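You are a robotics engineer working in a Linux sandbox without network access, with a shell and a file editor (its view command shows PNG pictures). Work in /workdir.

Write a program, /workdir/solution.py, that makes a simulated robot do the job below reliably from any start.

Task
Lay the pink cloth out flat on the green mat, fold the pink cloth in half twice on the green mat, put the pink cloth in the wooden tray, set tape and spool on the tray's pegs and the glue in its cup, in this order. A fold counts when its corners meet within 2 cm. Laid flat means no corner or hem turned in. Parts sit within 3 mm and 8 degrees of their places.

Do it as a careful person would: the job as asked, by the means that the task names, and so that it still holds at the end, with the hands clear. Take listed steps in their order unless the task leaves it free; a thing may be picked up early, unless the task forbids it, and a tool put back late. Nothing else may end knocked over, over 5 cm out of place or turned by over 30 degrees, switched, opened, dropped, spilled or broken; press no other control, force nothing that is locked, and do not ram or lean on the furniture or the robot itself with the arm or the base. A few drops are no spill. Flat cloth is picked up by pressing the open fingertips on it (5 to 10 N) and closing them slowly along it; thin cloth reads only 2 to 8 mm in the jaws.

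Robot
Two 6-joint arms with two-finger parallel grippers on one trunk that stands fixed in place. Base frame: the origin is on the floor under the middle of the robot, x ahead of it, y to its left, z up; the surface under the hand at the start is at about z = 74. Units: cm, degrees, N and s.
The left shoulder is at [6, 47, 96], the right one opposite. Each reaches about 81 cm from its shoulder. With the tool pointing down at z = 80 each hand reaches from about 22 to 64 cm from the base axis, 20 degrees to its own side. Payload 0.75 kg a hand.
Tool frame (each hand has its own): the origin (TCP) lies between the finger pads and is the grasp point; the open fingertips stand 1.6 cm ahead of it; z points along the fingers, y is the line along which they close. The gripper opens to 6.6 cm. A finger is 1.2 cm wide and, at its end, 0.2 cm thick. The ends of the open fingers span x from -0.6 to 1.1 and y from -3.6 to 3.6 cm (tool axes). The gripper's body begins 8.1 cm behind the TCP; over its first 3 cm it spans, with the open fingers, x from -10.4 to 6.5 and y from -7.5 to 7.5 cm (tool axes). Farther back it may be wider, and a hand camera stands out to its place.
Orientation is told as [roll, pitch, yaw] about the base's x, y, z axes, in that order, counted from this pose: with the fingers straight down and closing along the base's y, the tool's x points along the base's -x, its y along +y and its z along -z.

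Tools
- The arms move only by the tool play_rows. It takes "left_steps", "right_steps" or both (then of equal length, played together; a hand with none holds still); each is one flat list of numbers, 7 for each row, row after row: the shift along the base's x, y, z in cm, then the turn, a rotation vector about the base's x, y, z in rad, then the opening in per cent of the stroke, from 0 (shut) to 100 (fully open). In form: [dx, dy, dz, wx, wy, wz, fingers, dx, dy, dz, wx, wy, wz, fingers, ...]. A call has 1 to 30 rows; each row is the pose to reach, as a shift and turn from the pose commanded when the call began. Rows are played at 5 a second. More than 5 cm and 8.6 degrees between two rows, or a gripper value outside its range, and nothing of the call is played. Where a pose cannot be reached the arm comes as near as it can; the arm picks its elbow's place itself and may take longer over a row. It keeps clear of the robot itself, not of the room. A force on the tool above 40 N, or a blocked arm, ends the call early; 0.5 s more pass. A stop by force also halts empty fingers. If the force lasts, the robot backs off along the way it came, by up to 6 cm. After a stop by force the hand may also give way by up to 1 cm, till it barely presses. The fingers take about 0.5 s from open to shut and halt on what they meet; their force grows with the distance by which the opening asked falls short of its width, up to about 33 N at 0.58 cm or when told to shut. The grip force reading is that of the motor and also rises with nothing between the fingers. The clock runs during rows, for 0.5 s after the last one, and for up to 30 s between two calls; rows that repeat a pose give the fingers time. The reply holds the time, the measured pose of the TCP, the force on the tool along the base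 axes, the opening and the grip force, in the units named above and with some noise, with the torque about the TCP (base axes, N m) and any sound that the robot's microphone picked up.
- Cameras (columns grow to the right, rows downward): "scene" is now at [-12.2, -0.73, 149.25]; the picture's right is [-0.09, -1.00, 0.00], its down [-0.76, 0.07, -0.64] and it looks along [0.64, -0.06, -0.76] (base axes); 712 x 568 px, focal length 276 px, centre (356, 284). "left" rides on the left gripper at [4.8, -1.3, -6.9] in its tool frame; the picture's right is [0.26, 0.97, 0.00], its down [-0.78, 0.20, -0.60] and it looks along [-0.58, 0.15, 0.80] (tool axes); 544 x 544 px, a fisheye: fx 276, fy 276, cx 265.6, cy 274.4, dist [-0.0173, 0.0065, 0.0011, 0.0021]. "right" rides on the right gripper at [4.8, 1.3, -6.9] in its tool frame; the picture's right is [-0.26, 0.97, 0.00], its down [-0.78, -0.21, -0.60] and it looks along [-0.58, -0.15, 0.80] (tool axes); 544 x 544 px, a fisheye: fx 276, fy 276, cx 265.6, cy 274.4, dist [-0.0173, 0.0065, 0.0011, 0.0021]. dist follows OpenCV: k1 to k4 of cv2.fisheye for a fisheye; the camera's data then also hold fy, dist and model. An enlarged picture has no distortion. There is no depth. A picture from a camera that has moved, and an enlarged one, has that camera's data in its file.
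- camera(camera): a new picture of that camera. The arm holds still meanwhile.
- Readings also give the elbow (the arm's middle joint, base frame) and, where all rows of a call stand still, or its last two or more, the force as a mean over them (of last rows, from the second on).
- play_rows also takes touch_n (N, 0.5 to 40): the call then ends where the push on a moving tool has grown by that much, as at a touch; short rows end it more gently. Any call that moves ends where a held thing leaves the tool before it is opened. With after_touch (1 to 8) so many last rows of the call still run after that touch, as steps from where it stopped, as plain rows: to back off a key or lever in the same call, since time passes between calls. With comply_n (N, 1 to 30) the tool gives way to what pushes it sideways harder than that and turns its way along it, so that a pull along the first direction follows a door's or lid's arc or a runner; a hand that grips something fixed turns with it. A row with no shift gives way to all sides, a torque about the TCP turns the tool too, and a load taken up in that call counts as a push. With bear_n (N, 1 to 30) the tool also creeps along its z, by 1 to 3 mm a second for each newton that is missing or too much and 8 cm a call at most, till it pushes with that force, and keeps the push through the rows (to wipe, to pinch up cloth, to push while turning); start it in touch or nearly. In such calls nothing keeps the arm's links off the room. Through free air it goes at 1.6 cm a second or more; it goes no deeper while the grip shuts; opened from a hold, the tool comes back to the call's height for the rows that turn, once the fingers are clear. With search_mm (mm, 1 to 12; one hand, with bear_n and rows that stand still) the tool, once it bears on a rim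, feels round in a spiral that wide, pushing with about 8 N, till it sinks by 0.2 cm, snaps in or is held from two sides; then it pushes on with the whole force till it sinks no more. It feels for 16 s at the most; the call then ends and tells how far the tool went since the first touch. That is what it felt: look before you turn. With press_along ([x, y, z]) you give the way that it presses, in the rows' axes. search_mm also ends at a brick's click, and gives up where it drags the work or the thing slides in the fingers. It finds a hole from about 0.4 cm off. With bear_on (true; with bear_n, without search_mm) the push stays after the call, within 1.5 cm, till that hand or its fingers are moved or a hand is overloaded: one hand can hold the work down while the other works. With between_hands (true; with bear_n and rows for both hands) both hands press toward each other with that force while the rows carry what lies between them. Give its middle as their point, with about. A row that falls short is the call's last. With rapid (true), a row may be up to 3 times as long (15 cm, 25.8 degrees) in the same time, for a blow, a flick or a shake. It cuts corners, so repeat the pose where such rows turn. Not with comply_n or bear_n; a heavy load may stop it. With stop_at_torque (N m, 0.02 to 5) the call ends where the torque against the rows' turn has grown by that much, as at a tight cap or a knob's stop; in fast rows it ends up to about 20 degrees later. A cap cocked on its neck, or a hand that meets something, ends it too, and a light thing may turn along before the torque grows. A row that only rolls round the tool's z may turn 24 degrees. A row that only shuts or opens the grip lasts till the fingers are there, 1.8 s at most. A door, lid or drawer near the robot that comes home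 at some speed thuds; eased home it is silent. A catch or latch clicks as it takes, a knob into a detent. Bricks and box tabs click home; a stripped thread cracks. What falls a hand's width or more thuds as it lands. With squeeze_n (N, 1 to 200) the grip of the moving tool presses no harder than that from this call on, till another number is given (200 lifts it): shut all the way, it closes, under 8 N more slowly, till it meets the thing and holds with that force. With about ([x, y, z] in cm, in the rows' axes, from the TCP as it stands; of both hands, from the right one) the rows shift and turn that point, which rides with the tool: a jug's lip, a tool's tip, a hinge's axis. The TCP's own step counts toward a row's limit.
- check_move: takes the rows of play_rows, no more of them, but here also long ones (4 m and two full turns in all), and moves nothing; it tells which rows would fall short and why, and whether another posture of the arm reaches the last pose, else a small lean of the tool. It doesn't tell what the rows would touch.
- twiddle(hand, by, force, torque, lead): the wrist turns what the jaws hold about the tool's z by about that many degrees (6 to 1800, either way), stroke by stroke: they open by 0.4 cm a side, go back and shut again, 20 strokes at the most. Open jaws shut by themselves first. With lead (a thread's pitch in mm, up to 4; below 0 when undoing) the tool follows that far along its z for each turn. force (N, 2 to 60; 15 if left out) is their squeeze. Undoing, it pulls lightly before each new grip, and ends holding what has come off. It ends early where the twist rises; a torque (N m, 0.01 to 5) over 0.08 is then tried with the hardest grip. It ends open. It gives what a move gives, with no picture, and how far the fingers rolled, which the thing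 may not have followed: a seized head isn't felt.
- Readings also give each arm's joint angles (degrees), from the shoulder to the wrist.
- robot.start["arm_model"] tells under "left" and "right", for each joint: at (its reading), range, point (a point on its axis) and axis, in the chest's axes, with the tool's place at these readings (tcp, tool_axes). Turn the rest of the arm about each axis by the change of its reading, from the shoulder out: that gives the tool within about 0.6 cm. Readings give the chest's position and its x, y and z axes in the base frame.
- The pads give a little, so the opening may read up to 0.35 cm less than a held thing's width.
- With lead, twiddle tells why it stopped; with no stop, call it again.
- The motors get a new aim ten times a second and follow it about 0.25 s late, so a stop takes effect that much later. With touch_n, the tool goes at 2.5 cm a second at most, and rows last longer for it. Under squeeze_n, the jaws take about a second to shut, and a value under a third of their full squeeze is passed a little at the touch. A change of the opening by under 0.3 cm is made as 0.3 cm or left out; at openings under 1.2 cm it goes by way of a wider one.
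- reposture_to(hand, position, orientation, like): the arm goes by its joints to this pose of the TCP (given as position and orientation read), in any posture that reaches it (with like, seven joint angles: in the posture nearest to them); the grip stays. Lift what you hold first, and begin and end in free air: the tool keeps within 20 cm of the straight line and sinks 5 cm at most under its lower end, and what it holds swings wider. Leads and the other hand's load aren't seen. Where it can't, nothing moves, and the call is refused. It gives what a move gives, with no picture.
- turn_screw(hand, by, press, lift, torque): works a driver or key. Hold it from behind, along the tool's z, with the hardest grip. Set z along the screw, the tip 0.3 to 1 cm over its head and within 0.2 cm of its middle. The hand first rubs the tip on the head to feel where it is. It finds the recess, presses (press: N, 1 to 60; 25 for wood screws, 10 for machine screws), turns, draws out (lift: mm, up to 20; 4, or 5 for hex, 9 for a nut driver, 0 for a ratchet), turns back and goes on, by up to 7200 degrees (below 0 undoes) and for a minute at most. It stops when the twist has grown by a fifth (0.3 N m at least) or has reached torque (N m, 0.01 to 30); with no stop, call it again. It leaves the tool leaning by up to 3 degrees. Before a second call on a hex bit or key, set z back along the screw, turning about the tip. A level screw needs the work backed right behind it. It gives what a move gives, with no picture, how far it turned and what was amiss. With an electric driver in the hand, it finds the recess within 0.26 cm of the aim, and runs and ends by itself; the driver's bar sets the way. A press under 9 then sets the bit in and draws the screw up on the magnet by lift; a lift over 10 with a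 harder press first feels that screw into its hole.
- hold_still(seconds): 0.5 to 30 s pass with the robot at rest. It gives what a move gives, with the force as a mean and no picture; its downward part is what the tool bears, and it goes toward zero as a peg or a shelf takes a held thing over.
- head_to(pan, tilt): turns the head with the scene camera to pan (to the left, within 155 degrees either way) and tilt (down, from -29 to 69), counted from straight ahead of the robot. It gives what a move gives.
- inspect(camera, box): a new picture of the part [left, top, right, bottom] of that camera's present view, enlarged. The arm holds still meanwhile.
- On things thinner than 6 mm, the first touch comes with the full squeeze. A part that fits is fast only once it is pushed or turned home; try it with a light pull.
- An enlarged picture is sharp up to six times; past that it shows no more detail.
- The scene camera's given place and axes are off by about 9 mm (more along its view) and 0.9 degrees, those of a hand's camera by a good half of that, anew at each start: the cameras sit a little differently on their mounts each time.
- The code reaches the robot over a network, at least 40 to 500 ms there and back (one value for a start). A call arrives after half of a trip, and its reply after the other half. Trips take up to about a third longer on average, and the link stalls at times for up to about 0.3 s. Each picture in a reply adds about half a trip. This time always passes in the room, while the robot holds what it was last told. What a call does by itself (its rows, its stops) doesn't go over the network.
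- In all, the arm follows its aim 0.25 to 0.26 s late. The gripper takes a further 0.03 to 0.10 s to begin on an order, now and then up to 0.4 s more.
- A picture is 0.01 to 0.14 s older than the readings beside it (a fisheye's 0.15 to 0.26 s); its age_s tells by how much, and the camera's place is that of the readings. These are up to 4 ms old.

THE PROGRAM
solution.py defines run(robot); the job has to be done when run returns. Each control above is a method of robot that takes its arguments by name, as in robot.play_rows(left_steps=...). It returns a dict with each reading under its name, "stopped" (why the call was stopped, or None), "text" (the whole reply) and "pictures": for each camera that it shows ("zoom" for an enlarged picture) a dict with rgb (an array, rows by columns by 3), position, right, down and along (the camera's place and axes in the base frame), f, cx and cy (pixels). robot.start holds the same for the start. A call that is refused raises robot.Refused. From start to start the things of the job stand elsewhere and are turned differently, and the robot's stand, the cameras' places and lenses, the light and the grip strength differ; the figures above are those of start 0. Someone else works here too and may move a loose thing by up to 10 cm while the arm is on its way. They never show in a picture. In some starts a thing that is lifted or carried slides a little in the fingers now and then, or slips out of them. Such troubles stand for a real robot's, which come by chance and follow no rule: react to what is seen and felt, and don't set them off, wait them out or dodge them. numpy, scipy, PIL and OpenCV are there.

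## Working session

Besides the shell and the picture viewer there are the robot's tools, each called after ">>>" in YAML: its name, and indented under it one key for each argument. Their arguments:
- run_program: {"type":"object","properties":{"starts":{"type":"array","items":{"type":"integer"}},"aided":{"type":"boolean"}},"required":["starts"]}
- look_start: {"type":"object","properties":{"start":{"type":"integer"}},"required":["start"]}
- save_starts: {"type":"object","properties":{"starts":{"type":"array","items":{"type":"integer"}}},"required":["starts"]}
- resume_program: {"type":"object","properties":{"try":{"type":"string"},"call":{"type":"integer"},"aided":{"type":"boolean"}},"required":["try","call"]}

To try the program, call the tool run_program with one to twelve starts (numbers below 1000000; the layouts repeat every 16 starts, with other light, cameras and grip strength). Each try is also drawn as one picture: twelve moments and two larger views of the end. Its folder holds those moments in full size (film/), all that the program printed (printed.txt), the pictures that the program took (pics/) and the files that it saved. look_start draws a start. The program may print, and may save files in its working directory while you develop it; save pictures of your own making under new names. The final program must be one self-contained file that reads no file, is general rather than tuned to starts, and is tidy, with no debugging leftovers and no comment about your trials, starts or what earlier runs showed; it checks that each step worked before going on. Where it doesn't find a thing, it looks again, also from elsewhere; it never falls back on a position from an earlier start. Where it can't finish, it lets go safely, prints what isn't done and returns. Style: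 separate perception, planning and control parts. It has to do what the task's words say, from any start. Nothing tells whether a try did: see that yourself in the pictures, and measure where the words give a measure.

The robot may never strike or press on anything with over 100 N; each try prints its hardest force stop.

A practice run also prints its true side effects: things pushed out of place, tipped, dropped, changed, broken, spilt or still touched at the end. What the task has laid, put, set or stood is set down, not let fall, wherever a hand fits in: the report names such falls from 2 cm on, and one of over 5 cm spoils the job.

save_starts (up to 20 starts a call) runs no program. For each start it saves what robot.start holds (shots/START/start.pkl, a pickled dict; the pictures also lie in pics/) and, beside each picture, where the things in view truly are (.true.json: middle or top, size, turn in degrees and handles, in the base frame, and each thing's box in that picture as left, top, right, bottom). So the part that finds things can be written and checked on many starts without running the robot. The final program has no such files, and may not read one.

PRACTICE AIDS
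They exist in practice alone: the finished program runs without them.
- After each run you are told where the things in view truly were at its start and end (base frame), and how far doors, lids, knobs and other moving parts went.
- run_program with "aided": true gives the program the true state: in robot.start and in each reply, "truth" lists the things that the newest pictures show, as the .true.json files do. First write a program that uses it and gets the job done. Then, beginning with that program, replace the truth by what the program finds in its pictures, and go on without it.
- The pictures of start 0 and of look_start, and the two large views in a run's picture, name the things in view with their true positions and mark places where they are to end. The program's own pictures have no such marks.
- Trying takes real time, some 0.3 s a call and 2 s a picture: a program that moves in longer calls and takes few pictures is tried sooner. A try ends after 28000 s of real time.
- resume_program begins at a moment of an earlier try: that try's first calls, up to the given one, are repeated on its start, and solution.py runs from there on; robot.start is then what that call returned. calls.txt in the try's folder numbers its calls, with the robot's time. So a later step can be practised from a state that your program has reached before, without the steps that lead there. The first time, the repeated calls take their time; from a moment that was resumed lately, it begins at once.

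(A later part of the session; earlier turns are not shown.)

View /tmp/m.png

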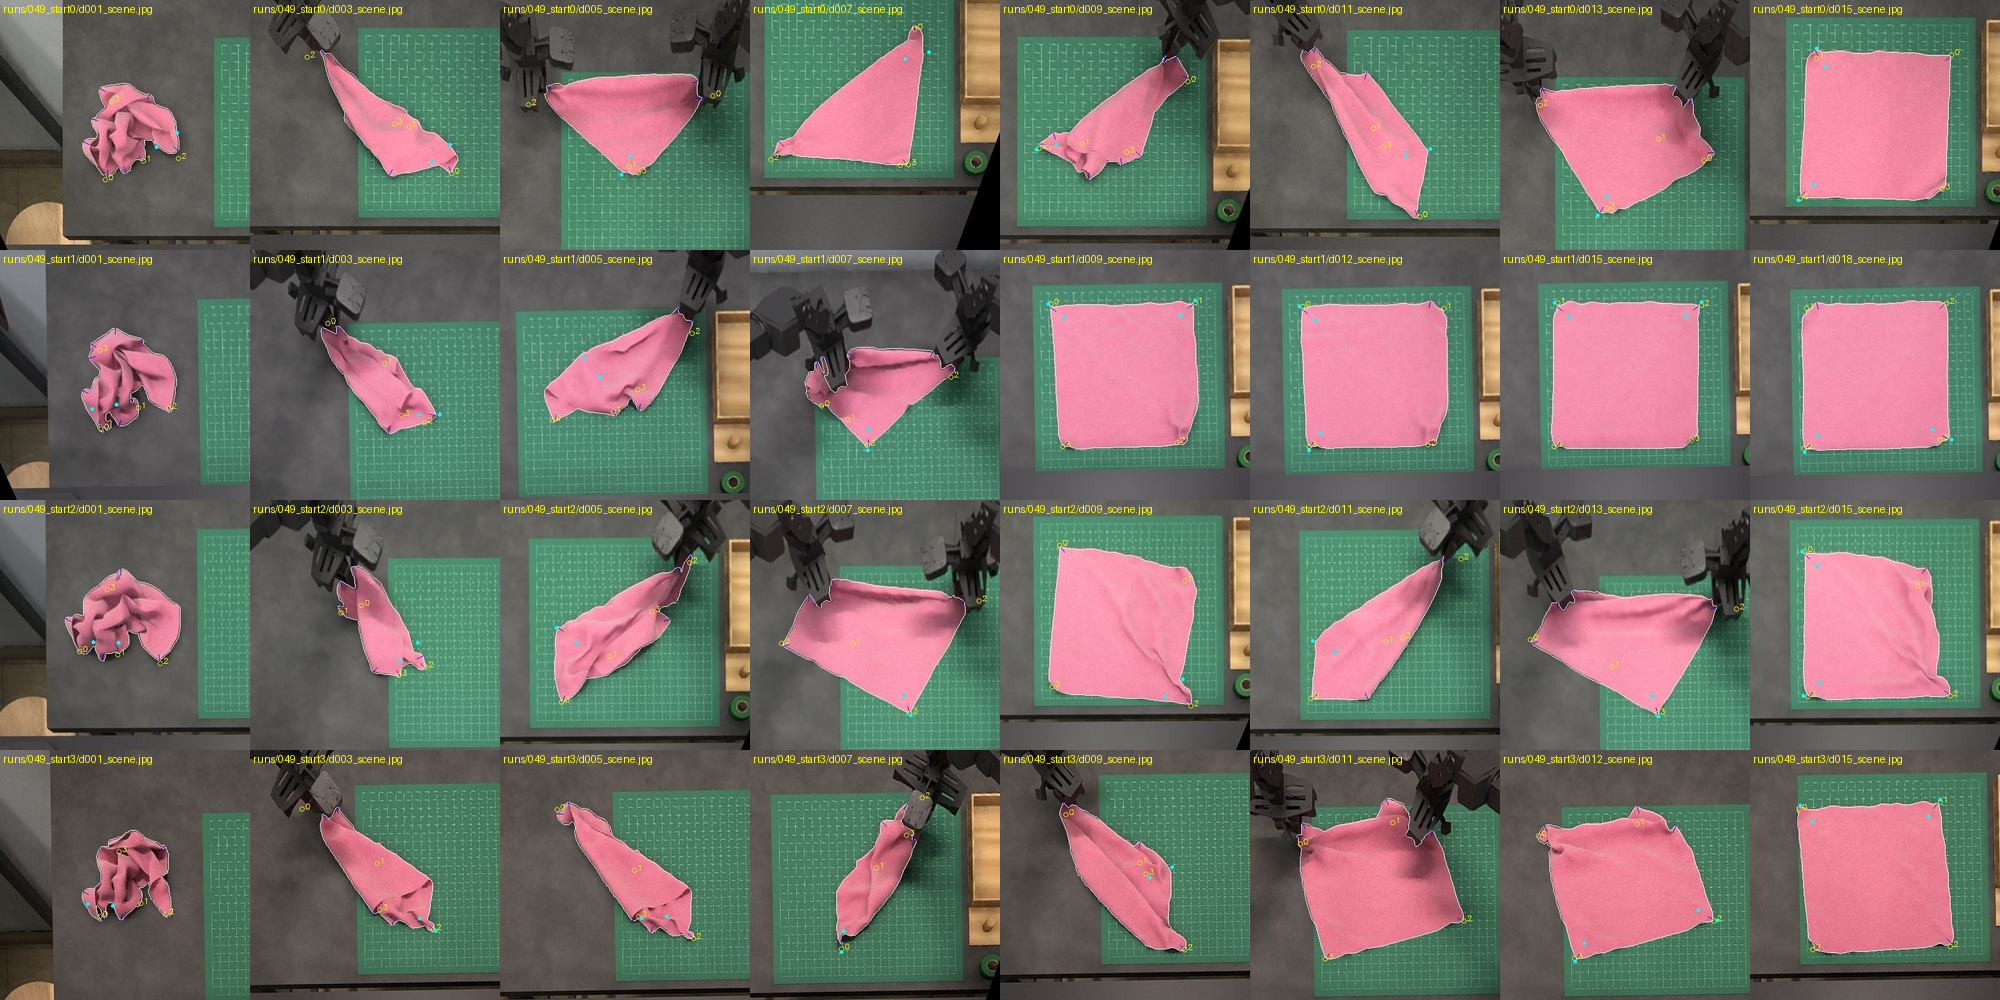

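```bash
cd /workdir && grep -h "flat?" runs/049_start*/log.txt | sed 's/^\[[^]]*\]//' | awk '{print}' | sort -k4 -n | cut -c1-260 | head -70; cat shots/0/pics/*scene.true.json | head -60
```

```text
   flat? True flaw 0.65 cover 0.983 sides [34.34 34.81 35.03 34.73] diag [48.45 49.76] dents [0.19 0.2  0.16 0.44] cham [0.17 0.2  0.9  0.54] ext 21.1 TRUE open 0.98 sides [35.3 34.4 34.1 35.1] z [0.  0.2 0.  0.3]
   flat? True flaw 0.70 cover 0.975 sides [34.53 34.92 34.68 34.69] diag [48.75 49.41] dents [0.41 0.25 0.   0.22] cham [0.21 0.54 0.98 0.41] ext 20.0 TRUE open 0.98 sides [35.4 34.  35.1 35.1] z [0.  0.4 1.  0. ]
   flat? True flaw 0.71 cover 0.975 sides [34.36 34.44 34.49 34.76] diag [48.22 49.38] dents [0.14 0.07 0.18 0.37] cham [0.96 0.34 0.08 0.68] ext 20.2 TRUE open 0.98 sides [33.  35.1 34.3 32.7] z [2.2 0.  0.6 0.8]
   flat? True flaw 0.80 cover 0.974 sides [33.96 34.53 35.02 34.81] diag [49.31 48.49] dents [0.31 0.3  0.61 0.24] cham [ 0.64 -0.11  0.19  0.62] ext 20.6 TRUE open 0.98 sides [34.9 35.2 33.8 33.7] z [0.5 0.  0.4 1.8]
   flat? True flaw 0.86 cover 0.974 sides [33.88 34.43 35.03 34.83] diag [49.22 48.47] dents [0.31 0.28 0.6  0.25] cham [ 0.63 -0.16  0.19  0.63] ext 20.6 TRUE open 0.98 sides [34.9 35.2 33.8 33.7] z [0.5 0.  0.4 1.8]
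   flat? True flaw 0.87 cover 0.974 sides [33.87 34.45 35.04 34.79] diag [49.23 48.45] dents [0.32 0.28 0.59 0.24] cham [ 0.63 -0.15  0.19  0.62] ext 20.6 TRUE open 0.98 sides [34.9 35.2 33.8 33.7] z [0.5 0.  0.4 1.8]
   flat? True flaw 0.89 cover 0.977 sides [33.85 34.61 35.55 34.94] diag [49.83 48.4 ] dents [0.29 0.15 0.48 0.24] cham [0.95 1.23 0.59 1.17] ext 21.3 TRUE open 0.97 sides [34.3 33.8 33.3 32.8] z [0.  1.6 0.3 2.2]
   flat? True flaw 1.00 cover 0.983 sides [35.13 34.45 34.49 35.03] diag [49.12 49.24] dents [0.06 0.23 0.18 0.15] cham [ 0.3   1.15 -0.13  1.39] ext 21.6 TRUE open 0.98 sides [35.1 34.  33.5 33.6] z [0.  0.  0.2 0. ]
   flat? True flaw 1.02 cover 0.987 sides [35.22 34.98 34.65 35.19] diag [49.1  49.92] dents [0.42 0.25 0.42 0.36] cham [1.42 0.63 1.13 0.4 ] ext 20.0 TRUE open 0.99 sides [34.5 34.1 34.3 34.5] z [0. 0. 0. 0.]
   flat? False flaw 1.03 cover 0.959 sides [34.08 33.81 34.82 34.85] diag [47.81 49.44] dents [0.24 0.82 0.12 0.18] cham [0.25 0.15 1.44 0.98] ext 20.6 TRUE open 0.97 sides [33.6 33.6 34.1 34. ] z [1.3 0.  0.  0. ]
   flat? True flaw 1.05 cover 0.959 sides [34.1  33.91 34.82 34.84] diag [47.85 49.47] dents [0.23 1.02 0.18 0.18] cham [0.25 0.12 1.46 0.99] ext 20.6 TRUE open 0.97 sides [33.6 33.6 34.1 34. ] z [1.3 0.  0.  0. ]
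   flat? True flaw 1.06 cover 0.968 sides [33.81 35.2  34.57 34.88] diag [49.63 48.28] dents [0.25 0.34 0.12 0.54] cham [1.45 1.33 1.49 0.22] ext 20.4 TRUE open 0.97 sides [33.6 33.4 34.1 34.8] z [0. 0. 0. 0.]
   flat? False flaw 1.07 cover 0.962 sides [33.61 34.08 34.44 34.71] diag [49.13 47.62] dents [0.15 0.48 0.33 0.45] cham [0.41 1.47 0.12 0.77] ext 21.9 TRUE open 0.95 sides [33.4 33.4 34.7 34.2] z [1.  0.5 0.9 0. ]
   flat? True flaw 1.07 cover 0.947 sides [34.36 33.81 33.76 34.96] diag [49.19 47.58] dents [0.23 0.43 0.43 1.12] cham [0.7  0.7  1.05 0.89] ext 21.4 TRUE open 0.95 sides [34.6 32.6 32.8 33.1] z [1.  0.8 1.2 1.4]
   flat? False flaw 1.10 cover 0.968 sides [34.4  34.74 34.71 34.4 ] diag [48.15 49.6 ] dents [0.3  0.19 0.08 0.23] cham [0.55 0.78 1.54 0.92] ext 22.0 TRUE open 0.98 sides [34.1 33.6 33.5 34.8] z [0.  0.8 0.3 0. ]
   flat? True flaw 1.12 cover 0.983 sides [34.46 34.92 35.06 34.73] diag [49.32 49.09] dents [0.68 0.66 0.13 0.14] cham [1.57 0.89 0.38 1.52] ext 21.3 TRUE open 0.98 sides [34.1 34.4 34.1 32.4] z [0.  0.  0.  0.6]
   flat? False flaw 1.17 cover 0.975 sides [34.83 34.54 34.54 34.21] diag [49.72 47.93] dents [0.07 0.57 0.06 0.3 ] cham [0.07 1.64 0.75 0.53] ext 23.0 TRUE open 0.97 sides [33.7 33.  34.8 33.9] z [1.8 0.3 0.9 0. ]
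   flat? False flaw 1.21 cover 0.980 sides [34.7  33.43 35.22 35.42] diag [50.07 48.02] dents [0.96 0.28 0.26 0.24] cham [0.47 1.21 0.62 0.89] ext 24.2 TRUE open 0.97 sides [33.1 33.7 34.9 34.8] z [-0.2  1.   0.8  0. ]
   flat? False flaw 1.22 cover 0.978 sides [34.71 34.82 35.   34.52] diag [50.09 48.22] dents [0.2  0.61 0.26 0.6 ] cham [0.14 1.26 0.17 1.71] ext 20.5 TRUE open 0.97 sides [33.4 34.2 34.4 33.7] z [1.7 0.8 0.  0. ]
   flat? False flaw 1.25 cover 0.963 sides [34.36 34.61 34.8  34.82] diag [48.53 49.46] dents [0.15 0.81 0.88 0.29] cham [1.23 1.1  1.75 0.34] ext 22.5 TRUE open 0.96 sides [33.3 32.8 32.9 33.5] z [0.5 0.  1.1 1.4]
   flat? False flaw 1.29 cover 0.980 sides [35.12 35.02 34.76 34.33] diag [48.73 49.71] dents [0.23 0.25 0.12 0.32] cham [1.8  0.88 1.32 1.05] ext 21.7 TRUE open 0.98 sides [33.8 34.  33.9 32.8] z [0.  0.7 0.8 0. ]
   flat? True flaw 1.29 cover 0.975 sides [34.8  34.47 34.71 34.91] diag [49.64 48.56] dents [0.1  0.91 0.43 0.08] cham [0.95 1.8  1.33 0.94] ext 20.8 TRUE open 0.97 sides [33.9 32.6 33.5 34.2] z [0. 0. 0. 0.]
   flat? False flaw 1.30 cover 0.978 sides [34.81 34.29 34.59 35.07] diag [49.62 48.49] dents [0.14 0.15 0.07 0.27] cham [0.84 1.81 0.11 1.34] ext 20.3 TRUE open 0.98 sides [32.8 32.7 34.3 34.6] z [0. 0. 0. 0.]
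   flat? False flaw 1.33 cover 0.967 sides [35.04 34.24 34.76 34.86] diag [48.31 49.89] dents [0.3  0.66 0.06 0.29] cham [1.46 0.66 1.86 1.12] ext 19.9 TRUE open 0.97 sides [34.1 32.4 32.5 33.7] z [0. 0. 0. 0.]
   flat? False flaw 1.34 cover 0.969 sides [33.26 34.17 35.19 35.09] diag [49.97 47.35] dents [0.68 1.03 0.06 0.2 ] cham [0.88 1.49 0.68 0.73] ext 24.0 TRUE open 0.97 sides [33.6 32.7 34.4 33.9] z [0.  0.  0.3 0.8]
   flat? False flaw 1.35 cover 0.966 sides [34.6  34.73 34.34 34.66] diag [49.16 48.66] dents [0.14 0.33 0.38 0.31] cham [1.04 0.22 1.89 0.72] ext 22.8 TRUE open 0.96 sides [33.8 33.7 33.3 33.3] z [2.1 0.1 0.2 0. ]
   flat? False flaw 1.37 cover 0.973 sides [34.65 34.31 35.08 35.04] diag [49.58 48.75] dents [0.65 0.52 0.09 0.48] cham [0.87 1.92 1.52 1.56] ext 23.7 TRUE open 0.97 sides [34.  31.8 33.2 33.9] z [-0.1  1.8  1.5  0.5]
   flat? False flaw 1.40 cover 0.946 sides [34.86 33.17 34.21 34.03] diag [49.06 47.28] dents [0.15 0.37 0.5  0.58] cham [0.84 0.81 1.14 0.17] ext 21.3 TRUE open 0.94 sides [34.9 31.6 33.9 33.8] z [0.  0.7 0.8 1.4]
   flat? False flaw 1.43 cover 0.983 sides [35.1  34.81 34.97 34.93] diag [48.93 49.92] dents [0.23 0.43 0.13 0.36] cham [2.01 0.71 1.59 1.05] ext 20.4 TRUE open 0.98 sides [33.7 32.8 32.6 33.7] z [0. 0. 0. 0.]
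   flat? False flaw 1.44 cover 0.974 sides [34.69 33.55 34.45 35.72] diag [49.98 47.84] dents [0.97 0.13 1.46 0.24] cham [1.31 1.24 0.74 2.02] ext 23.4 TRUE open 0.96 sides [32.2 34.  33.6 33.2] z [0. 1. 1. 0.]
   flat? False flaw 1.45 cover 0.973 sides [34.71 34.65 34.91 34.85] diag [49.6  48.77] dents [0.31 0.76 1.04 1.01] cham [0.38 1.95 0.74 2.04] ext 20.7 TRUE open 0.96 sides [33.  32.8 33.6 33.5] z [2.  0.8 0.9 0. ]
   flat? False flaw 1.49 cover 0.959 sides [35.17 34.9  33.63 33.62] diag [47.84 49.23] dents [1.31 0.62 0.51 0.36] cham [ 2.09  1.43  1.39 -0.29] ext 22.0 TRUE open 0.95 sides [32.7 32.6 33.9 33.2] z [0.  0.  1.  0.8]
   flat? False flaw 1.51 cover 0.970 sides [34.27 34.96 35.17 34.98] diag [49.9  48.64] dents [1.42 0.23 0.15 0.49] cham [1.32 2.12 0.92 1.51] ext 22.2 TRUE open 0.97 sides [32.8 33.3 33.5 33.8] z [0.  0.5 1.1 0.6]
   flat? False flaw 1.53 cover 0.976 sides [33.42 34.78 35.77 35.6 ] diag [50.23 48.41] dents [1.52 0.18 0.2  0.41] cham [1.06 2.14 1.   1.45] ext 24.0 TRUE open 0.97 sides [31.3 33.9 34.8 34.1] z [-0.2  0.7  1.4  0. ]
   flat? False flaw 1.54 cover 0.986 sides [34.7  34.91 35.22 34.91] diag [49.89 48.92] dents [0.11 0.51 0.22 1.01] cham [1.2  1.45 0.85 2.15] ext 20.4 TRUE open 0.98 sides [33.7 33.5 33.9 32.9] z [0.  0.7 0.5 0. ]
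   flat? False flaw 1.55 cover 0.970 sides [33.81 34.62 34.64 35.14] diag [49.97 47.74] dents [1.46 0.3  1.45 0.09] cham [0.85 2.17 0.92 2.06] ext 23.9 TRUE open 0.96 sides [31.9 33.7 33.2 33. ] z [-0.2  1.5  1.3  0. ]
   flat? False flaw 1.55 cover 0.981 sides [34.85 35.19 35.11 32.98] diag [49.97 47.66] dents [0.11 0.57 1.74 0.37] cham [1.08 1.99 0.65 1.88] ext 20.8 TRUE open 0.97 sides [32.7 34.  32.6 31.5] z [0.  1.3 0.  0. ]
   flat? False flaw 1.56 cover 0.989 sides [34.74 34.93 35.02 35.15] diag [49.88 48.99] dents [0.17 0.53 1.6  0.32] cham [0.6  1.45 0.81 2.18] ext 21.3 TRUE open 0.98 sides [34.6 33.4 34.  33.5] z [0.  0.7 0.8 0. ]
   flat? False flaw 1.57 cover 0.968 sides [34.97 35.16 33.75 34.13] diag [49.71 47.84] dents [0.15 0.59 0.26 0.97] cham [1.51 1.63 0.72 2.2 ] ext 20.3 TRUE open 0.96 sides [33.7 33.5 29.6 30.4] z [0.  0.  0.5 0.3]
   flat? False flaw 1.59 cover 0.955 sides [34.24 34.74 34.66 34.38] diag [47.19 50.35] dents [0.28 1.6  0.59 0.51] cham [1.17 0.22 2.22 1.14] ext 20.2 TRUE open 0.95 sides [33.  33.2 33.3 32.8] z [2.1 0.5 0.9 0. ]
   flat? False flaw 1.66 cover 0.972 sides [35.15 34.99 34.18 34.41] diag [49.95 48.13] dents [0.06 0.91 0.75 0.52] cham [1.39 2.32 0.43 1.98] ext 22.6 TRUE open 0.97 sides [33.6 32.4 32.7 30.1] z [0.  0.  0.8 0. ]
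   flat? False flaw 1.67 cover 0.975 sides [34.26 34.46 35.16 35.09] diag [49.75 48.5 ] dents [1.49 0.23 0.41 0.26] cham [1.87 2.24 0.84 2.33] ext 20.0 TRUE open 0.97 sides [31.6 33.6 33.5 31.8] z [0.  1.6 1.2 0. ]
   flat? False flaw 1.67 cover 0.979 sides [34.12 34.5  35.47 35.13] diag [49.6  48.82] dents [1.14 0.16 0.97 0.57] cham [1.46 2.33 1.04 1.66] ext 21.1 TRUE open 0.97 sides [33.2 33.1 32.7 32.1] z [0.  2.3 1.1 2.1]
   flat? False flaw 1.69 cover 0.981 sides [35.07 34.92 34.55 34.69] diag [49.01 49.43] dents [0.22 0.6  0.05 0.28] cham [1.31 1.05 2.36 0.38] ext 20.2 TRUE open 0.98 sides [34.5 33.  32.5 34.5] z [0. 0. 0. 0.]
   flat? False flaw 1.70 cover 0.956 sides [34.91 33.76 34.04 34.81] diag [48.08 49.14] dents [0.35 0.22 1.23 0.36] cham [ 2.2   1.45  2.38 -0.06] ext 21.3 TRUE open 0.95 sides [32.7 30.6 33.3 34.4] z [0.  0.  1.4 0.7]
   flat? False flaw 1.71 cover 0.972 sides [33.99 34.54 35.01 34.69] diag [49.3  48.44] dents [0.56 0.12 0.25 0.35] cham [0.57 2.4  1.   0.6 ] ext 21.6 TRUE open 0.97 sides [33.6 33.  32.4 33.6] z [0.1 2.3 1.1 2.1]
   flat? False flaw 1.71 cover 0.984 sides [34.8  34.97 34.68 34.92] diag [49.85 48.7 ] dents [0.2  0.52 0.15 0.22] cham [0.74 2.39 0.58 0.79] ext 23.0 TRUE open 0.98 sides [32.5 32.1 34.9 34.6] z [0. 0. 0. 0.]
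   flat? False flaw 1.73 cover 0.983 sides [35.21 35.04 34.41 34.35] diag [48.7  49.58] dents [0.24 0.6  0.08 0.23] cham [1.29 0.42 2.42 0.08] ext 21.4 TRUE open 0.98 sides [33.7 34.2 32.4 32.6] z [1.7 0.5 0.  0. ]
   flat? False flaw 1.75 cover 0.940 sides [34.78 33.21 33.07 34.82] diag [48.59 47.46] dents [0.18 0.46 0.09 0.06] cham [ 1.14  2.46 -0.24  1.99] ext 22.0 TRUE open 0.94 sides [32.7 31.3 31.6 32.2] z [0.  0.  1.9 0. ]
   flat? False flaw 1.76 cover 0.974 sides [35.93 34.96 33.59 34.74] diag [48.56 49.85] dents [0.43 0.26 1.12 0.47] cham [ 2.27  1.3   2.47 -0.13] ext 22.0 TRUE open 0.96 sides [33.5 31.9 33.  34.3] z [0.  0.  1.5 0.7]
   flat? False flaw 1.77 cover 0.970 sides [34.57 34.73 34.71 34.5 ] diag [49.4  48.53] dents [1.56 0.28 0.19 0.95] cham [1.9  2.48 0.85 2.39] ext 20.3 TRUE open 0.96 sides [30.8 33.6 34.1 29.8] z [0.  1.7 1.2 0. ]
   flat? False flaw 1.78 cover 0.959 sides [34.95 34.29 33.88 34.59] diag [49.56 47.79] dents [0.77 0.53 0.12 0.89] cham [1.75 1.44 0.53 2.5 ] ext 19.7 TRUE open 0.95 sides [34.  33.4 32.5 31.6] z [0.  0.7 0.4 0. ]
   flat? False flaw 1.79 cover 0.975 sides [34.88 34.57 34.89 34.78] diag [50.12 48.23] dents [0.66 0.47 0.31 0.25] cham [0.3  2.51 0.45 1.26] ext 22.5 TRUE open 0.97 sides [32.7 32.7 34.5 34.5] z [1.6 0.  0.6 0. ]
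   flat? False flaw 1.85 cover 0.959 sides [34.6  34.1  33.83 35.15] diag [47.79 49.55] dents [1.07 1.42 0.14 0.31] cham [2.21 0.54 2.59 1.09] ext 21.4 TRUE open 0.95 sides [33.5 30.8 30.2 32.1] z [1.2 0.8 0.  0. ]
   flat? False flaw 1.85 cover 0.995 sides [35.51 35.19 34.97 34.62] diag [50.08 49.11] dents [0.08 0.35 0.15 1.24] cham [0.83 1.31 0.56 2.59] ext 20.3 TRUE open 0.97 sides [34.4 34.5 32.7 31.9] z [0.  0.8 0.  0. ]
   flat? False flaw 1.86 cover 0.970 sides [35.24 34.86 34.1  34.66] diag [49.87 48.29] dents [0.15 0.95 0.17 1.45] cham [1.36 2.49 1.53 2.61] ext 22.2 TRUE open 0.96 sides [33.6 32.  29.  30.6] z [0.  0.  0.  0.2]
   flat? False flaw 1.88 cover 0.959 sides [32.56 35.07 34.83 34.76] diag [49.65 47.34] dents [0.1  1.44 0.63 0.53] cham [-0.23  2.6   2.4   0.76] ext 24.5 TRUE open 0.96 sides [32.4 29.9 31.5 34.2] z [0.4 0.  0.  1. ]
   flat? False flaw 1.88 cover 0.975 sides [34.66 34.72 34.58 34.75] diag [48.12 49.94] dents [0.38 1.12 0.28 0.96] cham [2.04 0.38 2.64 0.13] ext 23.6 TRUE open 0.97 sides [32.4 31.1 31.5 32.4] z [ 0.  -0.1  0.   0.8]
   flat? False flaw 1.90 cover 0.963 sides [33.02 35.02 34.52 35.17] diag [50.44 46.9 ] dents [0.19 0.84 0.16 1.46] cham [1.14 2.54 1.24 2.66] ext 24.9 TRUE open 0.96 sides [33.3 30.9 30.8 31.3] z [-0.2  0.   0.   0. ]
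   flat? False flaw 1.92 cover 0.971 sides [34.96 35.57 34.88 32.5 ] diag [47.79 49.67] dents [0.45 0.34 0.15 0.21] cham [0.34 1.06 0.68 0.81] ext 22.5 TRUE open 0.97 sides [34.8 34.6 34.2 29.7] z [0.  0.  0.6 0. ]
   flat? False flaw 2.02 cover 0.948 sides [33.86 33.84 34.39 34.72] diag [49.71 46.99] dents [0.17 0.98 1.77 0.44] cham [ 1.08  2.19 -0.12  2.83] ext 23.9 TRUE open 0.95 sides [32.  31.1 31.5 31.1] z [0. 0. 0. 0.]
   flat? False flaw 2.05 cover 0.963 sides [33.35 34.82 35.15 35.04] diag [49.7  48.11] dents [0.01 1.41 0.8  0.39] cham [0.6  2.86 1.28 2.11] ext 20.6 TRUE open 0.97 sides [32.2 31.4 33.  32.4] z [1.1 0.  0.  1.1]
   flat? False flaw 2.06 cover 0.956 sides [32.69 34.78 35.42 34.68] diag [49.17 48.07] dents [0.05 1.71 0.57 0.34] cham [0.36 2.89 1.05 2.23] ext 20.3 TRUE open 0.96 sides [29.5 30.4 33.  32.3] z [0. 0. 0. 1.]
   flat? False flaw 2.12 cover 0.954 sides [34.59 34.05 34.72 34.41] diag [50.21 47.16] dents [1.75 0.28 0.4  0.45] cham [0.98 2.96 0.66 1.64] ext 23.6 TRUE open 0.93 sides [31.4 30.5 33.9 33.2] z [ 0.   0.  -0.1  0. ]
   flat? False flaw 2.14 cover 0.972 sides [35.48 34.86 34.31 34.51] diag [48.35 50.03] dents [0.23 0.36 1.71 0.44] cham [2.07 1.13 2.99 0.75] ext 21.6 TRUE open 0.96 sides [33.3 31.3 31.2 32.8] z [0.  0.2 0.  0. ]
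   flat? False flaw 2.15 cover 0.940 sides [34.96 32.2  33.53 35.32] diag [48.2  47.92] dents [0.13 0.78 0.23 1.19] cham [1.18 2.01 0.52 2.67] ext 21.8 TRUE open 0.93 sides [33.  33.1 30.6 31.8] z [ 0.   1.5  2.  -0.1]
   flat? False flaw 2.19 cover 0.942 sides [34.39 32.15 34.28 35.46] diag [47.79 48.51] dents [0.19 0.22 0.65 0.24] cham [1.32 0.86 1.27 2.08] ext 19.0 TRUE open 0.94 sides [33.6 28.6 32.9 33.9] z [0. 0. 0. 0.]
   flat? False flaw 2.21 cover 0.972 sides [34.38 34.73 35.09 35.08] diag [49.99 48.48] dents [1.78 0.63 0.07 0.42] cham [1.21 3.09 0.85 1.44] ext 22.6 TRUE open 0.97 sides [32.6 32.3 33.8 33.7] z [0.  1.1 1.2 0.6]
   flat? False flaw 2.22 cover 0.889 sides [32.95 33.35 32.21 35.27] diag [47.85 46.74] dents [0.75 2.72 0.78 0.36] cham [0.43 1.25 1.98 0.37] ext 24.1 TRUE open 0.9 sides [31.  27.7 32.9 35.2] z [-0.1  0.   0.   0. ]
   flat? False flaw 2.22 cover 0.954 sides [32.12 34.95 35.15 35.04] diag [46.76 50.21] dents [0.47 0.22 0.24 0.66] cham [0.75 0.32 0.24 1.02] ext 33.4 TRUE open 0.94 sides [27.5 35.2 33.4 33.5] z [-0.1 -0.2  0.   0.6]
{"time_s": 0.0, "things": [{"name": "pink cloth", "centre": [48.3, 33.6, 76.1], "corners": [[42.6, 21.3, 76.7], [57.4, 28.1, 74.2], [57.8, 38.6, 76.4], [37.5, 38.9, 75.9]], "top_z": 80.7, "own_corners": [[37.5, 38.9, 75.9], [41.9, 29.7, 75.0], [42.6, 21.3, 76.7], [56.2, 37.4, 74.1]], "lies_open": 0.23, "box": [206, 271, 277, 323]}, {"name": "green mat", "top": [49.0, -10.0, 74.2], "size": [46.0, 46.0], "yaw": -90.0}, {"name": "wooden tray", "top": [56.0, -47.0, 74.5], "size": [24.0, 24.0], "yaw": -90.0}, {"name": "narrow green tape roll", "centre": [29.1, -37.7, 74.8], "size": [5.4, 5.4, 1.6], "yaw": 178.0, "tilt": 0, "foot_top_z": [74.0, 75.6], "box": [458, 320, 478, 338]}, {"name": "copper wire spool", "centre":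 [29.8, -47.5, 76.0], "size": [3.8, 3.8, 4.0], "yaw": -67.0, "tilt": 0, "foot_top_z": [74.0, 78.0], "box": [491, 314, 509, 332]}, {"name": "small white glue bottle", "centre": [42.5, -64.5, 78.7], "size": [3.4, 3.4, 9.4], "yaw": -23.0, "tilt": 0, "foot_top_z": [74.0, 83.4], "box": [525, 272, 545, 294]}, {"name": "wooden tray", "centre": [51.5, -47.0, 75.7], "size": [25.0, 34.0, 3.5], "yaw": -90.0, "tilt": 0, "foot_top_z": [74.0, 77.5], "box": [426, 236, 528, 317]}]}
```

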